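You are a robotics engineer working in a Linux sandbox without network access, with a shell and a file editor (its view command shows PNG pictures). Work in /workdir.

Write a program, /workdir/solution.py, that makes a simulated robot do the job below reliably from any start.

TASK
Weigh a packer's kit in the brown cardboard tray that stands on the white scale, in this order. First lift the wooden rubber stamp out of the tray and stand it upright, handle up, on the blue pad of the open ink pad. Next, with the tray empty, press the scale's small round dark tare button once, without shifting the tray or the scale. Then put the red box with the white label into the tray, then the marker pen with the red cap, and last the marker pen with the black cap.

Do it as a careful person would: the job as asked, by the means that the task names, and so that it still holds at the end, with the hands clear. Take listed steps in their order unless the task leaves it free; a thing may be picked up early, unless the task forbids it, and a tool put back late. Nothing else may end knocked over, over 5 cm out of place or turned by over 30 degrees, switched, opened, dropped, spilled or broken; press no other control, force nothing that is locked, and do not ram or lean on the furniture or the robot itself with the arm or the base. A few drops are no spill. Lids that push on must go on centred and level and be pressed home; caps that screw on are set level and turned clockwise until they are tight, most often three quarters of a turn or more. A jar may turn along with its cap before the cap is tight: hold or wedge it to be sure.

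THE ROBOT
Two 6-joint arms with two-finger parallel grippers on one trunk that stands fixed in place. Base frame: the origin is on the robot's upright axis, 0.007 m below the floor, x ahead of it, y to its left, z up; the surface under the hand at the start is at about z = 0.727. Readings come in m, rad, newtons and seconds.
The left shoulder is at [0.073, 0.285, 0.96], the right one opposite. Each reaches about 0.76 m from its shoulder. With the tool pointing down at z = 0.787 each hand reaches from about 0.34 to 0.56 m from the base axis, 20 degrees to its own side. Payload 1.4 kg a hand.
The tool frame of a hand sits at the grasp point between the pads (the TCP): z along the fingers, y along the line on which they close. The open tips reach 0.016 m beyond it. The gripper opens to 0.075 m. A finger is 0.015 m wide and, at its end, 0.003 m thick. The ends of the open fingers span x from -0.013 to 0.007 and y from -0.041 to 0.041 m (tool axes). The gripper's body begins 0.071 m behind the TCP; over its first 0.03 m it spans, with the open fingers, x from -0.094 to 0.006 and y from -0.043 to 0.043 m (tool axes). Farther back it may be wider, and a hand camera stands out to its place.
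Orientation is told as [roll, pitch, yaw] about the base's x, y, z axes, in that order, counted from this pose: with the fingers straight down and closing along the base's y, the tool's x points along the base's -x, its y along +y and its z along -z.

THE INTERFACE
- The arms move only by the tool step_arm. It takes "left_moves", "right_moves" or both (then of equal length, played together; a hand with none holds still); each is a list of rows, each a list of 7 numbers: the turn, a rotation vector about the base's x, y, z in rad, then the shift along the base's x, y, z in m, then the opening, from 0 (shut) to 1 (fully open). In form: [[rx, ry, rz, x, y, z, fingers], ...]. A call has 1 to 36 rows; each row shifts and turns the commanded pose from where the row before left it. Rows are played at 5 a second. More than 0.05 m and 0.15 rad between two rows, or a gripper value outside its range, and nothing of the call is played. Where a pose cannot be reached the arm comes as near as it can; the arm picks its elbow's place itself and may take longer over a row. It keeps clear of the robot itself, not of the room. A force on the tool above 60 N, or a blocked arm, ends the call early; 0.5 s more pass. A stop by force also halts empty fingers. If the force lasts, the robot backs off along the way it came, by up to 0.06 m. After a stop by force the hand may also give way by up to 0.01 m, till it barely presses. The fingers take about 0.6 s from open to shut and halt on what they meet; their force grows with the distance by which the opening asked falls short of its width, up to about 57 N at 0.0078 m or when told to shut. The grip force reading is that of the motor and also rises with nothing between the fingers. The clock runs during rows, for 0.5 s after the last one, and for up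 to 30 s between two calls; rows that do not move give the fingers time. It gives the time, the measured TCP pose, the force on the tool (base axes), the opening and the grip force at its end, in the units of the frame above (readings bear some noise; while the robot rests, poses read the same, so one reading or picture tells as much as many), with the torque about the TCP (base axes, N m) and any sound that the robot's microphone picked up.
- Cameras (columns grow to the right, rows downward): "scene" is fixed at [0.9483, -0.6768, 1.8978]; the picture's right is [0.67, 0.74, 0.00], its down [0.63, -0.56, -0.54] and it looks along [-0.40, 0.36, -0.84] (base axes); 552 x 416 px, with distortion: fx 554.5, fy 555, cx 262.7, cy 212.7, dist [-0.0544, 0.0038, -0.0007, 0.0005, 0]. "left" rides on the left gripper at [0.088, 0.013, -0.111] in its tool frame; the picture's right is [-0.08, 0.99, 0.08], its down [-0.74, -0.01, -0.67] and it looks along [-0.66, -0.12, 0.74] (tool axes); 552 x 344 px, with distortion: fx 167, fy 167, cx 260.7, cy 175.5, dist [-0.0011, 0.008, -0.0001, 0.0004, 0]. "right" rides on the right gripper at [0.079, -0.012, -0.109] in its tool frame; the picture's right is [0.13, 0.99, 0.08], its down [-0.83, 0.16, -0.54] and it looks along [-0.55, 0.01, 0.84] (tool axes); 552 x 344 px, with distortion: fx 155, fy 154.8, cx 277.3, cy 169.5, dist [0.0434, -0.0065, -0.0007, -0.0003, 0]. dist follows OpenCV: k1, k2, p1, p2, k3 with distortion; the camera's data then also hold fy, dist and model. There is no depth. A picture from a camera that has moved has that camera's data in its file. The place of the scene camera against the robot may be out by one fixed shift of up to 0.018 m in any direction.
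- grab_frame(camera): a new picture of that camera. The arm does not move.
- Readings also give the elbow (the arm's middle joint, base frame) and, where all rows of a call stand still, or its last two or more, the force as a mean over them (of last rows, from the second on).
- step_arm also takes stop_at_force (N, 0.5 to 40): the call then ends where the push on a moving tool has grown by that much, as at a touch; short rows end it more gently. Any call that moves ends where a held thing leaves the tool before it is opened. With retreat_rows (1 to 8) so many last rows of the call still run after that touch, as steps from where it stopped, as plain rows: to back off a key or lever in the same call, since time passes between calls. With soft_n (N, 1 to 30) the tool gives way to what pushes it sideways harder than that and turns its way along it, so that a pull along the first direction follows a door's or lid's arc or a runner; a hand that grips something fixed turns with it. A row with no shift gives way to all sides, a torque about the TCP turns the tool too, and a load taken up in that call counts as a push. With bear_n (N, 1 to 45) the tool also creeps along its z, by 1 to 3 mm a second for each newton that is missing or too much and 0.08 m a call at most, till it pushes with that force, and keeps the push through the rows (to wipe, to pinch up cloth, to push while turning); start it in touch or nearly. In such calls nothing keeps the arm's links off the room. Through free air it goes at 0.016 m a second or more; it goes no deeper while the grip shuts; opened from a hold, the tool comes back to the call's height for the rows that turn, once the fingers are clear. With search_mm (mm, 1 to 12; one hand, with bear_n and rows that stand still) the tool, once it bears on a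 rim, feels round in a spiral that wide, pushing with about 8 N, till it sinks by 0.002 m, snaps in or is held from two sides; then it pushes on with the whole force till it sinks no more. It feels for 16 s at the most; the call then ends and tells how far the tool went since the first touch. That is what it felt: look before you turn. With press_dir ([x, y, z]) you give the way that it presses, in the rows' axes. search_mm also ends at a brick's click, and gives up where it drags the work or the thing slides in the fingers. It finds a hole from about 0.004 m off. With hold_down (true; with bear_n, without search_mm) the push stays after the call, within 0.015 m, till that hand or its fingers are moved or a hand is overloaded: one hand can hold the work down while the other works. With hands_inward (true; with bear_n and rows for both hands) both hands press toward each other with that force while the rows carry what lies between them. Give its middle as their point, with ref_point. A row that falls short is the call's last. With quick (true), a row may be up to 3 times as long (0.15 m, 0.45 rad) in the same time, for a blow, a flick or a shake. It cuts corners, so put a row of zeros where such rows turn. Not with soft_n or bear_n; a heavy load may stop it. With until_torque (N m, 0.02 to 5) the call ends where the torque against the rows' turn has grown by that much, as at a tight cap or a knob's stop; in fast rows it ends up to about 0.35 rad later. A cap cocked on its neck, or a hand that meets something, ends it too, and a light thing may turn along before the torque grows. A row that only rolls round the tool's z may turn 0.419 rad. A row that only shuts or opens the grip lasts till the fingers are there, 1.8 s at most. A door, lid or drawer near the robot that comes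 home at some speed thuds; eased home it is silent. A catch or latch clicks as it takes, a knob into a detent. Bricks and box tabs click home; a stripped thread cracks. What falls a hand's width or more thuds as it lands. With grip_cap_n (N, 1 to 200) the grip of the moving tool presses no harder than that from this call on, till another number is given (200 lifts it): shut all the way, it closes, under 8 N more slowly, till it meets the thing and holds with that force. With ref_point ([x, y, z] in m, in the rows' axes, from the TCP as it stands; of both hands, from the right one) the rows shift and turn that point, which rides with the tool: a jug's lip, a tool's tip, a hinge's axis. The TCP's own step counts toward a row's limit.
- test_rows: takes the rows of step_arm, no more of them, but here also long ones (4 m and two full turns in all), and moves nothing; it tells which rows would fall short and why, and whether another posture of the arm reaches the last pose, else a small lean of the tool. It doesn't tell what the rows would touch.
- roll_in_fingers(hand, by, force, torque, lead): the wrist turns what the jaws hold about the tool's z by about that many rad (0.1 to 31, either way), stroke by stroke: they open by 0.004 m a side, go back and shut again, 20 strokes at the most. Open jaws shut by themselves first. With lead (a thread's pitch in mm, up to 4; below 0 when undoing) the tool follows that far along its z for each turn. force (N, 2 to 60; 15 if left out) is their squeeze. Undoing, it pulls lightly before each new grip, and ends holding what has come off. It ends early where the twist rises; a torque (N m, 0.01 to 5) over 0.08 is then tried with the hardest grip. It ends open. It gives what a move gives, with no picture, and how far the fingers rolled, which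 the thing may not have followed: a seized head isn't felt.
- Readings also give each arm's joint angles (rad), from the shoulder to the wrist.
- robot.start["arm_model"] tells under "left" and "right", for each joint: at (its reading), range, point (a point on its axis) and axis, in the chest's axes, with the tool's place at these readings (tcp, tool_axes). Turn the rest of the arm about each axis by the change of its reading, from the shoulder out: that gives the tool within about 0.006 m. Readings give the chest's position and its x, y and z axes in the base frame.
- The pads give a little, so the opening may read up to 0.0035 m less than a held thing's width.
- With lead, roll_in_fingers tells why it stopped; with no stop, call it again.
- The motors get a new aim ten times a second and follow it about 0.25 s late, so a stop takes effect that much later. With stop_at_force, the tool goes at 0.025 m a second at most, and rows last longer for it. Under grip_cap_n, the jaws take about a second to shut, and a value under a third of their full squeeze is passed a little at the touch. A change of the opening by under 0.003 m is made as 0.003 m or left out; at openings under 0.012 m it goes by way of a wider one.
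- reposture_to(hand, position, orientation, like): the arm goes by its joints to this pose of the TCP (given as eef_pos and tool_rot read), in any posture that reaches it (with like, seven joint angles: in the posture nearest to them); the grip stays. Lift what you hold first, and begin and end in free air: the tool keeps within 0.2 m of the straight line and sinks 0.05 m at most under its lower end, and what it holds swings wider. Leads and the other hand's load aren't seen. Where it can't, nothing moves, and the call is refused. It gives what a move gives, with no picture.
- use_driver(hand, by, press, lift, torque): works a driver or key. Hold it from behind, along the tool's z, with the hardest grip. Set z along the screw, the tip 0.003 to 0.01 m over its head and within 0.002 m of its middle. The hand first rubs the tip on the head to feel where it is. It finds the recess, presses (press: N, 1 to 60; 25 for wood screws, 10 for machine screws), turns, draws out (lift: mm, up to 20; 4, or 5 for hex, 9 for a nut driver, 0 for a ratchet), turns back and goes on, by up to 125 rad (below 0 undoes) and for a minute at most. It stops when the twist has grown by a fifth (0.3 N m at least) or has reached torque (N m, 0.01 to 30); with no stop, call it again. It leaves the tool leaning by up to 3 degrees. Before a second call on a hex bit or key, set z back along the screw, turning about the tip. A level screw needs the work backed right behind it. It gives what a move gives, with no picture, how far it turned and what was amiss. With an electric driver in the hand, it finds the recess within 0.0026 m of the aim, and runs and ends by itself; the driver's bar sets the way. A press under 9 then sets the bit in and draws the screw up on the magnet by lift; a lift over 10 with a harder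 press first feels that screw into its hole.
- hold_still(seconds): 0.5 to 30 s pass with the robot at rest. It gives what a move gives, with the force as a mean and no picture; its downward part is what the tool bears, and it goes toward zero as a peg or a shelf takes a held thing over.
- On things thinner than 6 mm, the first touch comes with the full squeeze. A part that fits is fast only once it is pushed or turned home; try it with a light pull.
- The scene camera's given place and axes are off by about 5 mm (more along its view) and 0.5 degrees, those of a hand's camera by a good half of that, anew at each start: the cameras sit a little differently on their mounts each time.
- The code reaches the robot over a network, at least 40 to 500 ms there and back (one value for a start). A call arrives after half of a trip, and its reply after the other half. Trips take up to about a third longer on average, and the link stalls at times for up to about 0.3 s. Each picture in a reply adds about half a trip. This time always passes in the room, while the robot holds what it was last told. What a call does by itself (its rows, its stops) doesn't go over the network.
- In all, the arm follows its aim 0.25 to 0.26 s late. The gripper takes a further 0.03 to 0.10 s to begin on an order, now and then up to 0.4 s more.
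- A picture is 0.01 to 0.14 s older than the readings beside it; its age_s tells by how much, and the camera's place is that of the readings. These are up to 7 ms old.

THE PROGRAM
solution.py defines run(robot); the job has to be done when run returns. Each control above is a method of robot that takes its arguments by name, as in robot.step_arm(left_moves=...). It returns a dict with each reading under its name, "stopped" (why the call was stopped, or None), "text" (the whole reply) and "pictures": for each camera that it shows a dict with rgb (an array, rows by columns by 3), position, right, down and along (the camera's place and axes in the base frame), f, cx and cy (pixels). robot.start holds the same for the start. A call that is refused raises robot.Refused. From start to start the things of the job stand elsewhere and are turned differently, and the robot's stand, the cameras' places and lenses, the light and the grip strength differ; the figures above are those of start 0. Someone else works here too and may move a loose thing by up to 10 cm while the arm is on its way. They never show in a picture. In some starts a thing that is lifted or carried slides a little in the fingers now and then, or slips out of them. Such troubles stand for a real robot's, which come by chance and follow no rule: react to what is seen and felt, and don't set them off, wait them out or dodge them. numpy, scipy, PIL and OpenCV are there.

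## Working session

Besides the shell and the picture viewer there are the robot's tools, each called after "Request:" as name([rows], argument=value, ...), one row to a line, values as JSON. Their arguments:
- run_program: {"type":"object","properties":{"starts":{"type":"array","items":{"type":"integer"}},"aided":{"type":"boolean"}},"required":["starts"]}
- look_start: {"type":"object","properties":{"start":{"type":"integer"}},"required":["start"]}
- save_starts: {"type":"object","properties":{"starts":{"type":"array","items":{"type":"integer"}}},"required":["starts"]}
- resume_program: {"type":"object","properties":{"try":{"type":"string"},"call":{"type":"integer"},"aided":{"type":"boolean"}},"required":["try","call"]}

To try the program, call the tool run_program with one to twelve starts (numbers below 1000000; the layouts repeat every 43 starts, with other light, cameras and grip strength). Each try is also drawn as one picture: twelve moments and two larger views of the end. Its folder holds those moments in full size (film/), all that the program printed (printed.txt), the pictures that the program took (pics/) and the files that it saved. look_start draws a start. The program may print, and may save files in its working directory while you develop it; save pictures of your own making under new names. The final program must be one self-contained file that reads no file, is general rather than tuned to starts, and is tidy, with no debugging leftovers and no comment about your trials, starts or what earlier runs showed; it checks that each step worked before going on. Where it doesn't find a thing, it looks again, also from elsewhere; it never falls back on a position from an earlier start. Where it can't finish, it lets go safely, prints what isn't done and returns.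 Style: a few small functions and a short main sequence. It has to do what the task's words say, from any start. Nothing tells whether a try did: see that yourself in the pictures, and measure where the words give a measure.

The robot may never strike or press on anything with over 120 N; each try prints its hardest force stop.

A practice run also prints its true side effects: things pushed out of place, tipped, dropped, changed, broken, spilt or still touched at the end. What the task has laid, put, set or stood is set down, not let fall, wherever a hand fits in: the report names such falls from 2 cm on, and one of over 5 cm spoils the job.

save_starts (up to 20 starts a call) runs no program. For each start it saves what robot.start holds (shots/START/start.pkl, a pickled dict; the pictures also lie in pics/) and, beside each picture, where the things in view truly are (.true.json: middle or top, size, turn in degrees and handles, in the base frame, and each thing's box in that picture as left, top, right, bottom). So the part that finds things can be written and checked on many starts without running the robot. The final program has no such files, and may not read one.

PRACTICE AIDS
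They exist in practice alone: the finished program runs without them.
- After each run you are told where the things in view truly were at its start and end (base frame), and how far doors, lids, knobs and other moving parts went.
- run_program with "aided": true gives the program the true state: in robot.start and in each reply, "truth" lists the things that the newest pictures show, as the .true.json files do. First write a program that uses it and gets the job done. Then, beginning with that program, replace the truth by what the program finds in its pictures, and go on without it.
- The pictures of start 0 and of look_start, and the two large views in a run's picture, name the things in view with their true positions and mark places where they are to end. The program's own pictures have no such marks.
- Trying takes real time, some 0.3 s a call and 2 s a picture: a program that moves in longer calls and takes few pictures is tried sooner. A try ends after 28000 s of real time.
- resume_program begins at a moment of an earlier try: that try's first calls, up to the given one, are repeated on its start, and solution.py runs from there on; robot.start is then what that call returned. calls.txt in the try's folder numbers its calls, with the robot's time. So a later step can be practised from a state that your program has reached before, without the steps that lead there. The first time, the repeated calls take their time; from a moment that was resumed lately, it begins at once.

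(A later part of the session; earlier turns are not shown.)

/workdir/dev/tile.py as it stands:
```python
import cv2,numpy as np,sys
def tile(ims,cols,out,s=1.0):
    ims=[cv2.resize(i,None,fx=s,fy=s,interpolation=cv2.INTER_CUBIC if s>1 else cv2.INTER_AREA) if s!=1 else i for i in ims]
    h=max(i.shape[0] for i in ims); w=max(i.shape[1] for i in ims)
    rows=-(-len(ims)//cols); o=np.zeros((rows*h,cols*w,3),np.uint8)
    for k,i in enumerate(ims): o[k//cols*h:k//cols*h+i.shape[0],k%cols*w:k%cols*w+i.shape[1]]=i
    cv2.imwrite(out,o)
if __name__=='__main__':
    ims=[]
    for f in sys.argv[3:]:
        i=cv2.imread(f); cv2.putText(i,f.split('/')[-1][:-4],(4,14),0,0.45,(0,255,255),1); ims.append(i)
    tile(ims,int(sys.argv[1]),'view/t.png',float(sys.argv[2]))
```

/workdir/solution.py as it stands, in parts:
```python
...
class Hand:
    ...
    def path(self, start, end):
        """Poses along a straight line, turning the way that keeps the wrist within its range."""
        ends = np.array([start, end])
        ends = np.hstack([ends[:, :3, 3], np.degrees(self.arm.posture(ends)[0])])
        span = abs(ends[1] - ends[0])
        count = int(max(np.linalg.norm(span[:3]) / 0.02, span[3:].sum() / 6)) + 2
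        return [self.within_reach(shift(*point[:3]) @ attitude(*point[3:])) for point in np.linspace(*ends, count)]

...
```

View /workdir/view/t.png

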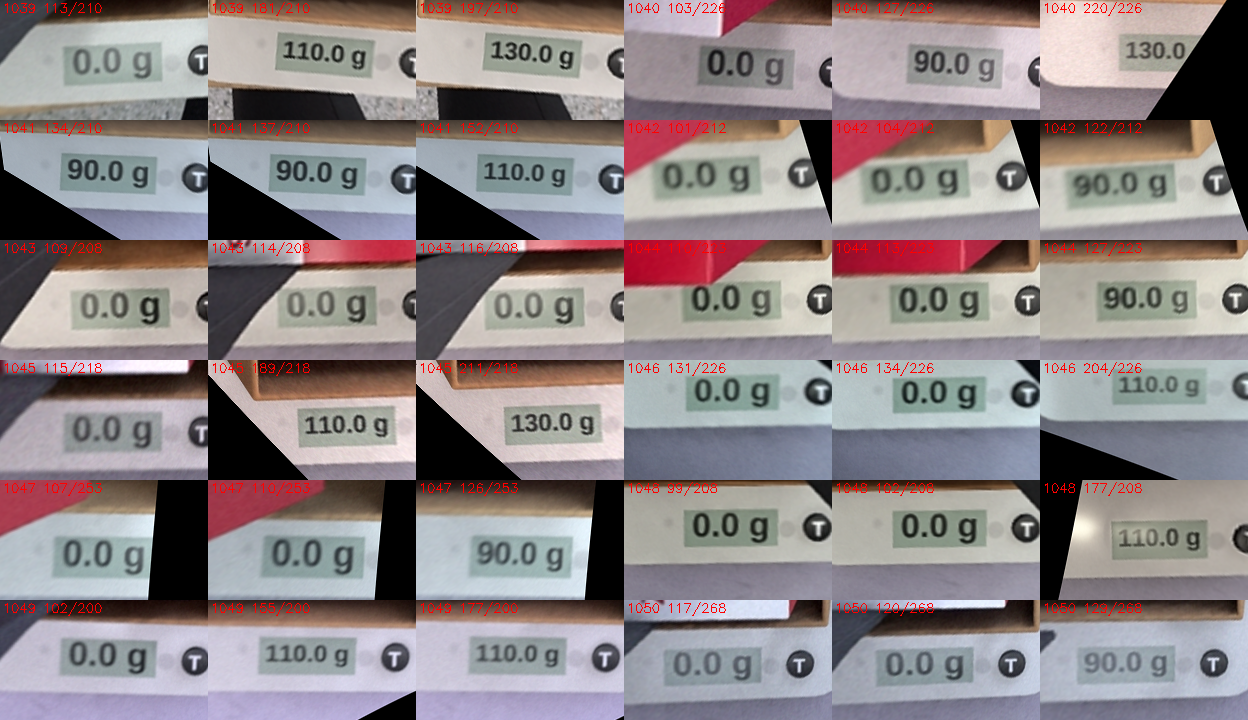

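Request:
run_program(starts=[3034,3035,3036,3037,3038,3039,3040,3041,3042,3043,3044,3045])

```text
start 3034: the program ran to its end; ended at 351 s after 187 calls; force stops 0; side effects: none; picture: runs/056_start3034/film.png
truly, at the start (base frame, m): rubber stamp middle [0.442, 0.004, 0.774], turned 79.0 degrees; ink pad top [0.362, 0.199, 0.727], turned -39.0 degrees; packing scale tare button middle [0.321, -0.029, 0.732], slid to -0.0 (shut 0.0, open 0.002); sealed box of zip bags middle [0.337, -0.288, 0.73], turned -160.0 degrees; packing tray middle [0.442, 0.004, 0.756], turned 79.0 degrees; marker pen middle [0.569, -0.276, 0.722], turned -47.0 degrees; marker pen middle [0.66, 0.099, 0.722], turned -52.0 degrees; packing scale middle [0.416, 0.009, 0.722], turned -101.0 degrees; ink pad middle [0.384, 0.227, 0.721], turned -39.0 degrees
truly, at the end (base frame, m): rubber stamp middle [0.364, 0.2, 0.766], turned -40.0 degrees; ink pad top [0.362, 0.199, 0.727], turned -39.0 degrees; packing scale tare button middle [0.321, -0.029, 0.732], slid to -0.0 (shut 0.0, open 0.002); sealed box of zip bags middle [0.414, 0.007, 0.752], turned -12.0 degrees; packing tray middle [0.435, 0.001, 0.756], turned 78.0 degrees; marker pen middle [0.487, -0.008, 0.744], turned 81.0 degrees; marker pen middle [0.46, -0.008, 0.743], turned -100.0 degrees; ink pad middle [0.384, 0.227, 0.721], turned -39.0 degrees; wooden bench dog middle [0.558, -0.644, 0.736], turned 84.0 degrees
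truly, parts that move: packing scale tare button slides from 0 (shut) to 2 (open) mm: -0 at the start, -0 to 1.4 on the way, -0 at the end
Done.

start 3035: the program ran to its end; ended at 347 s after 186 calls; force stops 0; side effects: marker pen was let fall 2 cm into its place; picture: runs/056_start3035/film.png
truly, at the start (base frame, m): rubber stamp middle [0.461, 0.085, 0.784], turned 91.0 degrees; ink pad top [0.423, 0.308, 0.737], turned 138.0 degrees; packing scale tare button middle [0.35, 0.028, 0.742], slid to -0.0 (shut 0.0, open 0.002); sealed box of zip bags middle [0.38, -0.153, 0.741], turned 80.0 degrees; packing tray middle [0.461, 0.085, 0.766], turned 91.0 degrees; marker pen middle [0.543, -0.181, 0.732], turned 54.0 degrees; marker pen middle [0.652, 0.324, 0.732], turned -49.0 degrees; ink pad middle [0.399, 0.282, 0.731], turned 138.0 degrees; packing scale middle [0.435, 0.084, 0.732], turned -89.0 degrees
truly, at the end (base frame, m): rubber stamp middle [0.427, 0.309, 0.776], turned 140.0 degrees; ink pad top [0.423, 0.308, 0.737], turned 138.0 degrees; packing scale tare button middle [0.35, 0.028, 0.742], slid to -0.0 (shut 0.0, open 0.002); sealed box of zip bags middle [0.446, 0.085, 0.763], turned -176.0 degrees; packing tray middle [0.463, 0.087, 0.766], turned 92.0 degrees; marker pen middle [0.493, 0.091, 0.754], turned 93.0 degrees; marker pen middle [0.516, 0.085, 0.755], turned -90.0 degrees; ink pad middle [0.399, 0.282, 0.731], turned 138.0 degrees; wooden bench dog middle [0.638, -0.492, 0.746], turned 93.0 degrees
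truly, parts that move: packing scale tare button slides from 0 (shut) to 2 (open) mm: -0 at the start, -0 to 1.3 on the way, -0 at the end
Done.

start 3036: the program ran to its end; ended at 392 s after 190 calls; force stops 0; side effects: none; picture: runs/056_start3036/film.png
truly, at the start (base frame, m): rubber stamp middle [0.428, 0.123, 0.773], turned 90.0 degrees; ink pad top [0.441, 0.335, 0.726], turned 103.0 degrees; packing scale tare button middle [0.316, 0.068, 0.731], slid to -0.0 (shut 0.0, open 0.002); sealed box of zip bags middle [0.329, -0.111, 0.73], turned 106.0 degrees; packing tray middle [0.428, 0.123, 0.755], turned 90.0 degrees; marker pen middle [0.524, -0.198, 0.721], turned -96.0 degrees; marker pen middle [0.574, 0.343, 0.721], turned -1.0 degrees; packing scale middle [0.402, 0.123, 0.721], turned -90.0 degrees; ink pad middle [0.406, 0.326, 0.72], turned 103.0 degrees
truly, at the end (base frame, m): rubber stamp middle [0.441, 0.334, 0.765], turned 104.0 degrees; ink pad top [0.441, 0.335, 0.726], turned 103.0 degrees; packing scale tare button middle [0.316, 0.068, 0.731], slid to -0.0 (shut 0.0, open 0.002); sealed box of zip bags middle [0.412, 0.124, 0.752], turned -180.0 degrees; packing tray middle [0.428, 0.124, 0.755], turned 90.0 degrees; marker pen middle [0.474, 0.127, 0.742], turned -87.0 degrees; marker pen middle [0.456, 0.119, 0.743], turned -88.0 degrees; ink pad middle [0.406, 0.326, 0.72], turned 103.0 degrees; packing scale middle [0.402, 0.123, 0.721], turned -90.0 degrees
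truly, parts that move: packing scale tare button slides from 0 (shut) to 2 (open) mm: -0 at the start, -0 to 1.2 on the way, -0 at the end
Another go is needed: the red pen has moved.
Done.

start 3037: the program ran to its end; ended at 395 s after 180 calls; force stops 0; side effects: none; picture: runs/056_start3037/film.png
truly, at the start (base frame, m): rubber stamp middle [0.452, -0.174, 0.782], turned 91.0 degrees; ink pad top [0.455, 0.164, 0.735], turned 113.0 degrees; packing scale tare button middle [0.341, -0.231, 0.74], slid to -0.0 (shut 0.0, open 0.002); sealed box of zip bags middle [0.397, -0.378, 0.738], turned -174.0 degrees; packing tray middle [0.452, -0.174, 0.764], turned 91.0 degrees; marker pen middle [0.616, -0.311, 0.73], turned 123.0 degrees; marker pen middle [0.612, -0.114, 0.73], turned 108.0 degrees; packing scale middle [0.426, -0.174, 0.73], turned -89.0 degrees; ink pad middle [0.422, 0.15, 0.729], turned 113.0 degrees
truly, at the end (base frame, m): rubber stamp middle [0.454, 0.164, 0.774], turned 111.0 degrees; ink pad top [0.455, 0.164, 0.735], turned 113.0 degrees; packing scale tare button middle [0.341, -0.231, 0.74], slid to -0.0 (shut 0.0, open 0.002); sealed box of zip bags middle [0.468, -0.171, 0.76], turned -179.0 degrees; packing tray middle [0.45, -0.174, 0.764], turned 92.0 degrees; marker pen middle [0.402, -0.175, 0.751], turned 95.0 degrees; marker pen middle [0.424, -0.175, 0.752], turned 92.0 degrees; packing scale middle [0.426, -0.174, 0.73], turned -89.0 degrees; ink pad middle [0.422, 0.15, 0.729], turned 113.0 degrees; wooden bench dog middle [0.671, -0.536, 0.744], turned 95.0 degrees
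truly, parts that move: packing scale tare button slides from 0 (shut) to 2 (open) mm: -0 at the start, -0 to 0.8 on the way, -0 at the end
Done.

start 3038: the program ran to its end; ended at 348 s after 187 calls; force stops 0; side effects: none; picture: runs/056_start3038/film.png
truly, at the start (base frame, m): rubber stamp middle [0.535, -0.018, 0.773], turned 98.0 degrees; ink pad top [0.464, 0.18, 0.726], turned -42.0 degrees; packing scale tare button middle [0.432, -0.088, 0.731], slid to -0.0 (shut 0.0, open 0.002); sealed box of zip bags middle [0.406, -0.207, 0.729], turned -136.0 degrees; packing tray middle [0.535, -0.018, 0.755], turned 98.0 degrees; marker pen middle [0.733, -0.226, 0.721], turned 146.0 degrees; marker pen middle [0.738, 0.221, 0.721], turned -155.0 degrees; ink pad middle [0.488, 0.207, 0.72], turned -42.0 degrees; packing scale middle [0.509, -0.021, 0.721], turned -82.0 degrees
truly, at the end (base frame, m): rubber stamp middle [0.467, 0.18, 0.765], turned 139.0 degrees; ink pad top [0.464, 0.18, 0.726], turned -42.0 degrees; packing scale tare button middle [0.432, -0.088, 0.731], slid to -0.0 (shut 0.0, open 0.002); sealed box of zip bags middle [0.513, -0.013, 0.751], turned -175.0 degrees; packing tray middle [0.535, -0.009, 0.755], turned 101.0 degrees; marker pen middle [0.581, -0.005, 0.742], turned -84.0 degrees; marker pen middle [0.557, -0.001, 0.744], turned 95.0 degrees; ink pad middle [0.488, 0.207, 0.72], turned -42.0 degrees; wooden bench dog middle [0.641, -0.601, 0.735], turned 89.0 degrees
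truly, parts that move: packing scale tare button slides from 0 (shut) to 2 (open) mm: -0 at the start, -0 to 1 on the way, -0 at the end
Done.

start 3039: the program ran to its end; ended at 355 s after 174 calls; force stops 0; side effects: none; picture: runs/056_start3039/film.png
truly, at the start (base frame, m): rubber stamp middle [0.46, -0.017, 0.789], turned 78.0 degrees; ink pad top [0.278, 0.21, 0.742], turned 2.0 degrees; packing scale tare button middle [0.339, -0.047, 0.747], slid to -0.0 (shut 0.0, open 0.002); sealed box of zip bags middle [0.304, -0.297, 0.745], turned 17.0 degrees; packing tray middle [0.46, -0.017, 0.771], turned 78.0 degrees; marker pen middle [0.639, -0.183, 0.737], turned 136.0 degrees; marker pen middle [0.602, 0.1, 0.737], turned 95.0 degrees; ink pad middle [0.277, 0.246, 0.736], turned 2.0 degrees; packing scale middle [0.434, -0.012, 0.737], turned -102.0 degrees
truly, at the end (base frame, m): rubber stamp middle [0.281, 0.21, 0.781], turned 179.0 degrees; ink pad top [0.278, 0.21, 0.742], turned 2.0 degrees; packing scale tare button middle [0.339, -0.047, 0.747], slid to -0.0 (shut 0.0, open 0.002); sealed box of zip bags middle [0.443, -0.014, 0.767], turned 168.0 degrees; packing tray middle [0.46, -0.017, 0.771], turned 78.0 degrees; marker pen middle [0.49, -0.024, 0.757], turned -101.0 degrees; marker pen middle [0.512, -0.027, 0.759], turned 79.0 degrees; ink pad middle [0.277, 0.246, 0.736], turned 2.0 degrees; wooden bench dog middle [0.609, -0.575, 0.751], turned 93.0 degrees
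truly, parts that move: packing scale tare button slides from 0 (shut) to 2 (open) mm: -0 at the start, -0 to 0.9 on the way, -0 at the end
Done.

start 3040: the program ran to its end; ended at 393 s after 213 calls; force stops 0; side effects: none; picture: runs/056_start3040/film.png
truly, at the start (base frame, m): rubber stamp middle [0.539, 0.014, 0.78], turned 97.0 degrees; ink pad top [0.41, 0.25, 0.733], turned -137.0 degrees; packing scale tare button middle [0.434, -0.053, 0.738], slid to -0.0 (shut 0.0, open 0.002); sealed box of zip bags middle [0.483, -0.26, 0.737], turned -110.0 degrees; packing tray middle [0.539, 0.014, 0.762], turned 97.0 degrees; marker pen middle [0.776, -0.242, 0.728], turned -150.0 degrees; marker pen middle [0.697, 0.196, 0.728], turned -73.0 degrees; ink pad middle [0.435, 0.224, 0.727], turned -137.0 degrees; packing scale middle [0.513, 0.011, 0.728], turned -83.0 degrees
truly, at the end (base frame, m): rubber stamp middle [0.411, 0.248, 0.772], turned 43.0 degrees; ink pad top [0.41, 0.25, 0.733], turned -137.0 degrees; packing scale tare button middle [0.434, -0.053, 0.738], slid to -0.0 (shut 0.0, open 0.002); sealed box of zip bags middle [0.516, 0.006, 0.759], turned -171.0 degrees; packing tray middle [0.54, 0.01, 0.762], turned 96.0 degrees; marker pen middle [0.594, 0.012, 0.751], turned -85.0 degrees; marker pen middle [0.574, 0.013, 0.75], turned -85.0 degrees; ink pad middle [0.435, 0.224, 0.727], turned -137.0 degrees
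truly, parts that move: packing scale tare button slides from 0 (shut) to 2 (open) mm: -0 at the start, -0 to 1 on the way, -0 at the end
Another go is needed: the box has moved.
Done.

start 3041: the program ran to its end; ended at 323 s after 165 calls; force stops 0; side effects: none; picture: runs/056_start3041/film.png
truly, at the start (base frame, m): rubber stamp middle [0.406, -0.078, 0.778], turned 88.0 degrees; ink pad top [0.361, 0.205, 0.731], turned 115.0 degrees; packing scale tare button middle [0.292, -0.129, 0.736], slid to -0.0 (shut 0.0, open 0.002); sealed box of zip bags middle [0.421, -0.266, 0.735], turned -126.0 degrees; packing tray middle [0.406, -0.078, 0.76], turned 88.0 degrees; marker pen middle [0.619, -0.38, 0.726], turned 177.0 degrees; marker pen middle [0.544, -0.03, 0.726], turned -77.0 degrees; packing scale middle [0.38, -0.077, 0.726], turned -92.0 degrees; ink pad middle [0.328, 0.19, 0.725], turned 115.0 degrees
truly, at the end (base frame, m): rubber stamp middle [0.363, 0.204, 0.77], turned 115.0 degrees; ink pad top [0.361, 0.205, 0.731], turned 115.0 degrees; packing scale tare button middle [0.292, -0.129, 0.736], slid to -0.0 (shut 0.0, open 0.002); sealed box of zip bags middle [0.392, -0.076, 0.757], turned -2.0 degrees; packing tray middle [0.407, -0.078, 0.76], turned 88.0 degrees; marker pen middle [0.457, -0.075, 0.749], turned -92.0 degrees; marker pen middle [0.435, -0.08, 0.749], turned 88.0 degrees; ink pad middle [0.328, 0.19, 0.725], turned 115.0 degrees; wooden bench dog middle [0.63, -0.529, 0.74], turned 95.0 degrees
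truly, parts that move: packing scale tare button slides from 0 (shut) to 2 (open) mm: -0 at the start, -0 to 1.3 on the way, -0 at the end
Done.

start 3042: the program ran to its end; ended at 366 s after 177 calls; force stops 0; side effects: none; picture: runs/056_start3042/film.png
truly, at the start (base frame, m): rubber stamp middle [0.426, 0.093, 0.773], turned 104.0 degrees; ink pad top [0.31, 0.261, 0.726], turned -54.0 degrees; packing scale tare button middle [0.331, 0.012, 0.732], slid to -0.0 (shut 0.0, open 0.002); sealed box of zip bags middle [0.485, -0.083, 0.73], turned 67.0 degrees; packing tray middle [0.426, 0.093, 0.755], turned 104.0 degrees; marker pen middle [0.677, -0.128, 0.722], turned 74.0 degrees; marker pen middle [0.643, 0.259, 0.722], turned 15.0 degrees; ink pad middle [0.339, 0.282, 0.72], turned -54.0 degrees; packing scale middle [0.401, 0.087, 0.721], turned -76.0 degrees
truly, at the end (base frame, m): rubber stamp middle [0.312, 0.26, 0.765], turned 125.0 degrees; ink pad top [0.31, 0.261, 0.727], turned -54.0 degrees; packing scale tare button middle [0.331, 0.012, 0.732], slid to -0.0 (shut 0.0, open 0.002); sealed box of zip bags middle [0.409, 0.091, 0.752], turned -165.0 degrees; packing tray middle [0.426, 0.095, 0.755], turned 105.0 degrees; marker pen middle [0.475, 0.108, 0.742], turned 105.0 degrees; marker pen middle [0.453, 0.099, 0.744], turned -76.0 degrees; ink pad middle [0.339, 0.282, 0.721], turned -54.0 degrees
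truly, parts that move: packing scale tare button slides from 0 (shut) to 2 (open) mm: -0 at the start, -0 to 2 on the way, -0 at the end
Done.

start 3043: the program ran to its end; ended at 384 s after 184 calls; force stops 0; side effects: none; picture: runs/056_start3043/film.png
truly, at the start (base frame, m): rubber stamp middle [0.461, 0.027, 0.789], turned 53.0 degrees; ink pad top [0.635, 0.152, 0.742], turned 46.0 degrees; packing scale tare button middle [0.338, 0.05, 0.747], slid to -0.0 (shut 0.0, open 0.002); sealed box of zip bags middle [0.374, -0.122, 0.745], turned 19.0 degrees; packing tray middle [0.461, 0.027, 0.771], turned 53.0 degrees; marker pen middle [0.556, -0.271, 0.737], turned -70.0 degrees; marker pen middle [0.655, -0.023, 0.737], turned -54.0 degrees; packing scale middle [0.44, 0.043, 0.737], turned -127.0 degrees
truly, at the end (base frame, m): rubber stamp middle [0.63, 0.152, 0.781], turned 43.0 degrees; ink pad top [0.635, 0.152, 0.742], turned 46.0 degrees; packing scale tare button middle [0.338, 0.05, 0.747], slid to -0.0 (shut 0.0, open 0.002); sealed box of zip bags middle [0.447, 0.041, 0.767], turned -38.0 degrees; packing tray middle [0.463, 0.028, 0.771], turned 54.0 degrees; marker pen middle [0.505, 0.0, 0.758], turned 54.0 degrees; marker pen middle [0.486, 0.017, 0.758], turned -130.0 degrees; wooden bench dog middle [0.321, -0.603, 0.751], turned 51.0 degrees; empty zip bag middle [0.388, -0.663, 0.732]; empty zip bag middle [0.394, -0.666, 0.734]; empty zip bag middle [0.401, -0.661, 0.733]; empty zip bag middle [0.404, -0.669, 0.735]; empty zip bag middle [0.422, -0.666, 0.733]; empty zip bag middle [0.42, -0.675, 0.735]; empty zip bag middle [0.422, -0.679, 0.736]; empty zip bag middle [0.429, -0.68, 0.734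]
truly, parts that move: packing scale tare button slides from 0 (shut) to 2 (open) mm: -0 at the start, -0 to 1.1 on the way, -0 at the end
Done.

start 3044: the program ran to its end; ended at 410 s after 208 calls; force stops 0; side effects: marker pen was let fall 3 cm into its place; picture: runs/056_start3044/film.png
truly, at the start (base frame, m): rubber stamp middle [0.444, -0.133, 0.778], turned 89.0 degrees; ink pad top [0.465, 0.222, 0.731], turned 137.0 degrees; packing scale tare button middle [0.331, -0.187, 0.736], slid to -0.0 (shut 0.0, open 0.002); sealed box of zip bags middle [0.348, -0.343, 0.735], turned 118.0 degrees; packing tray middle [0.444, -0.133, 0.76], turned 89.0 degrees; marker pen middle [0.703, -0.268, 0.726], turned -115.0 degrees; marker pen middle [0.687, 0.041, 0.726], turned 68.0 degrees; packing scale middle [0.418, -0.133, 0.726], turned -91.0 degrees; ink pad middle [0.441, 0.195, 0.725], turned 137.0 degrees
truly, at the end (base frame, m): rubber stamp middle [0.471, 0.222, 0.77], turned 138.0 degrees; ink pad top [0.465, 0.222, 0.731], turned 137.0 degrees; packing scale tare button middle [0.331, -0.187, 0.736], slid to -0.0 (shut 0.0, open 0.002); sealed box of zip bags middle [0.419, -0.134, 0.757], turned 177.0 degrees; packing tray middle [0.443, -0.132, 0.76], turned 90.0 degrees; marker pen middle [0.469, -0.131, 0.747], turned -93.0 degrees; marker pen middle [0.495, -0.128, 0.747], turned 90.0 degrees; ink pad middle [0.441, 0.195, 0.725], turned 137.0 degrees; packing scale middle [0.418, -0.133, 0.726], turned -91.0 degrees; wooden bench dog middle [0.657, -0.559, 0.74], turned 94.0 degrees
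truly, parts that move: packing scale tare button slides from 0 (shut) to 2 (open) mm: -0 at the start, -0 to 2 on the way, -0 at the end
Another go is needed: the black pen has moved.
Done.

start 3045: the program ran to its end; ended at 505 s after 260 calls; force stops 0; side effects: none; picture: runs/056_start3045/film.png
truly, at the start (base frame, m): rubber stamp middle [0.55, -0.045, 0.778], turned 82.0 degrees; ink pad top [0.401, 0.211, 0.731], turned -111.0 degrees; packing scale tare button middle [0.431, -0.083, 0.736], slid to -0.0 (shut 0.0, open 0.002); sealed box of zip bags middle [0.393, -0.266, 0.734], turned -20.0 degrees; packing tray middle [0.55, -0.045, 0.76], turned 82.0 degrees; marker pen middle [0.794, -0.307, 0.726], turned 52.0 degrees; marker pen middle [0.669, 0.193, 0.726], turned 75.0 degrees; ink pad middle [0.435, 0.198, 0.725], turned -111.0 degrees; packing scale middle [0.524, -0.041, 0.726], turned -98.0 degrees
truly, at the end (base frame, m): rubber stamp middle [0.404, 0.209, 0.77], turned 70.0 degrees; ink pad top [0.403, 0.21, 0.731], turned -111.0 degrees; packing scale tare button middle [0.431, -0.083, 0.736], slid to -0.0 (shut 0.0, open 0.002); sealed box of zip bags middle [0.538, -0.036, 0.756], turned -9.0 degrees; packing tray middle [0.555, -0.037, 0.76], turned 83.0 degrees; marker pen middle [0.585, -0.039, 0.748], turned 84.0 degrees; marker pen middle [0.608, -0.045, 0.747], turned 84.0 degrees; ink pad middle [0.437, 0.197, 0.725], turned -111.0 degrees; wooden bench dog middle [0.599, -0.612, 0.74], turned 88.0 degrees
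truly, parts that move: packing scale tare button slides from 0 (shut) to 2 (open) mm: -0 at the start, -0 to 0.9 on the way, -0 at the end
Another go is needed: the box has moved.
Done.
```

```bash
cd /workdir && export OMP_NUM_THREADS=1 OPENBLAS_NUM_THREADS=1; python dev/disp2.py 056 3034:.442,.004,.756,79 3035:.461,.085,.766,91 3036:.428,.123,.755,90 3037:.452,-.174,.764,91 3038:.535,-.018,.755,98 3039:.46,-.017,.771,78 3040:.539,.014,.762,97 3041:.406,-.078,.76,88 3042:.426,.093,.755,104 3043:.461,.027,.771,53 3044:.444,-.133,.76,89 3045:.55,-.045,.76,82; python - <<'E'
import sys,glob,os,cv2; sys.path.insert(0,'/workdir/dev'); sys.dont_write_bytecode=True
from tile import tile
ims=[]
for d in sorted(glob.glob('/workdir/runs/056_*')):
    im=cv2.resize(cv2.imread(sorted(glob.glob(d+'/pics/*scene.png'))[-1]),(368,277),interpolation=cv2.INTER_AREA); cv2.putText(im,d[-4:],(2,14),0,.5,(0,0,255),1); ims.append(im)
tile(ims,4,'/workdir/view/u.png')
E
cmp solution.py /tmp/final_2.py && cmp solution.py runs/056_start3045/solution.py && echo final file in place
```

```text
final file in place
```

View /workdir/view/t.png

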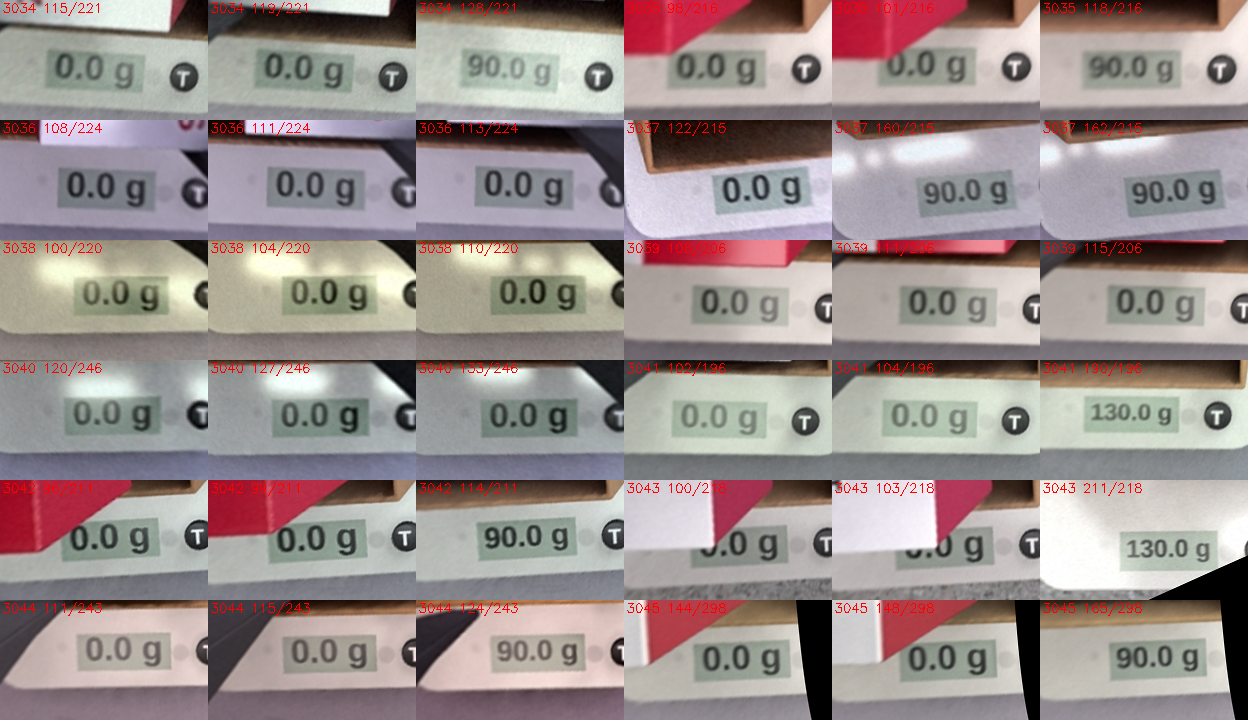

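View /workdir/view/u.png

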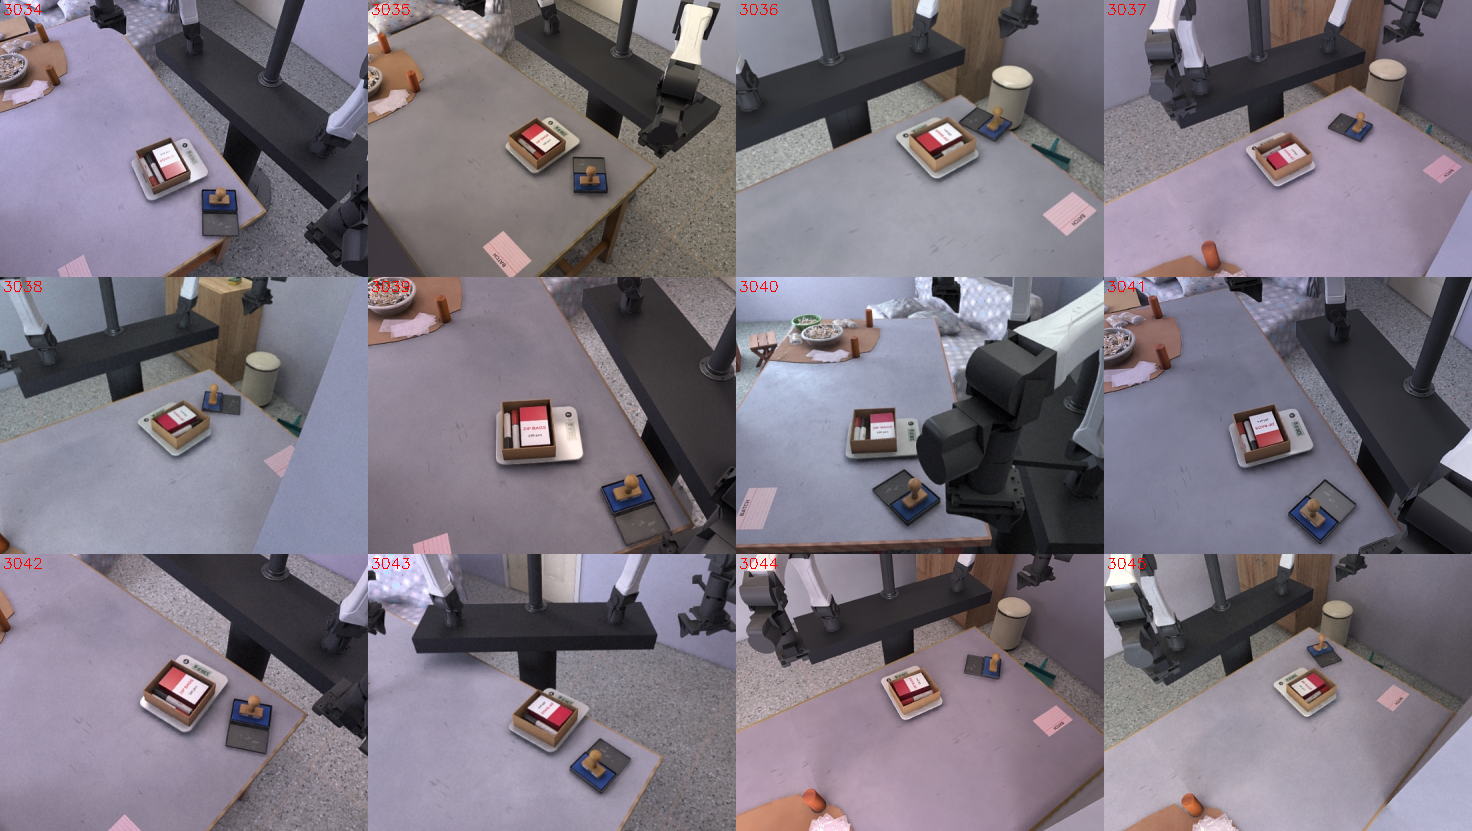

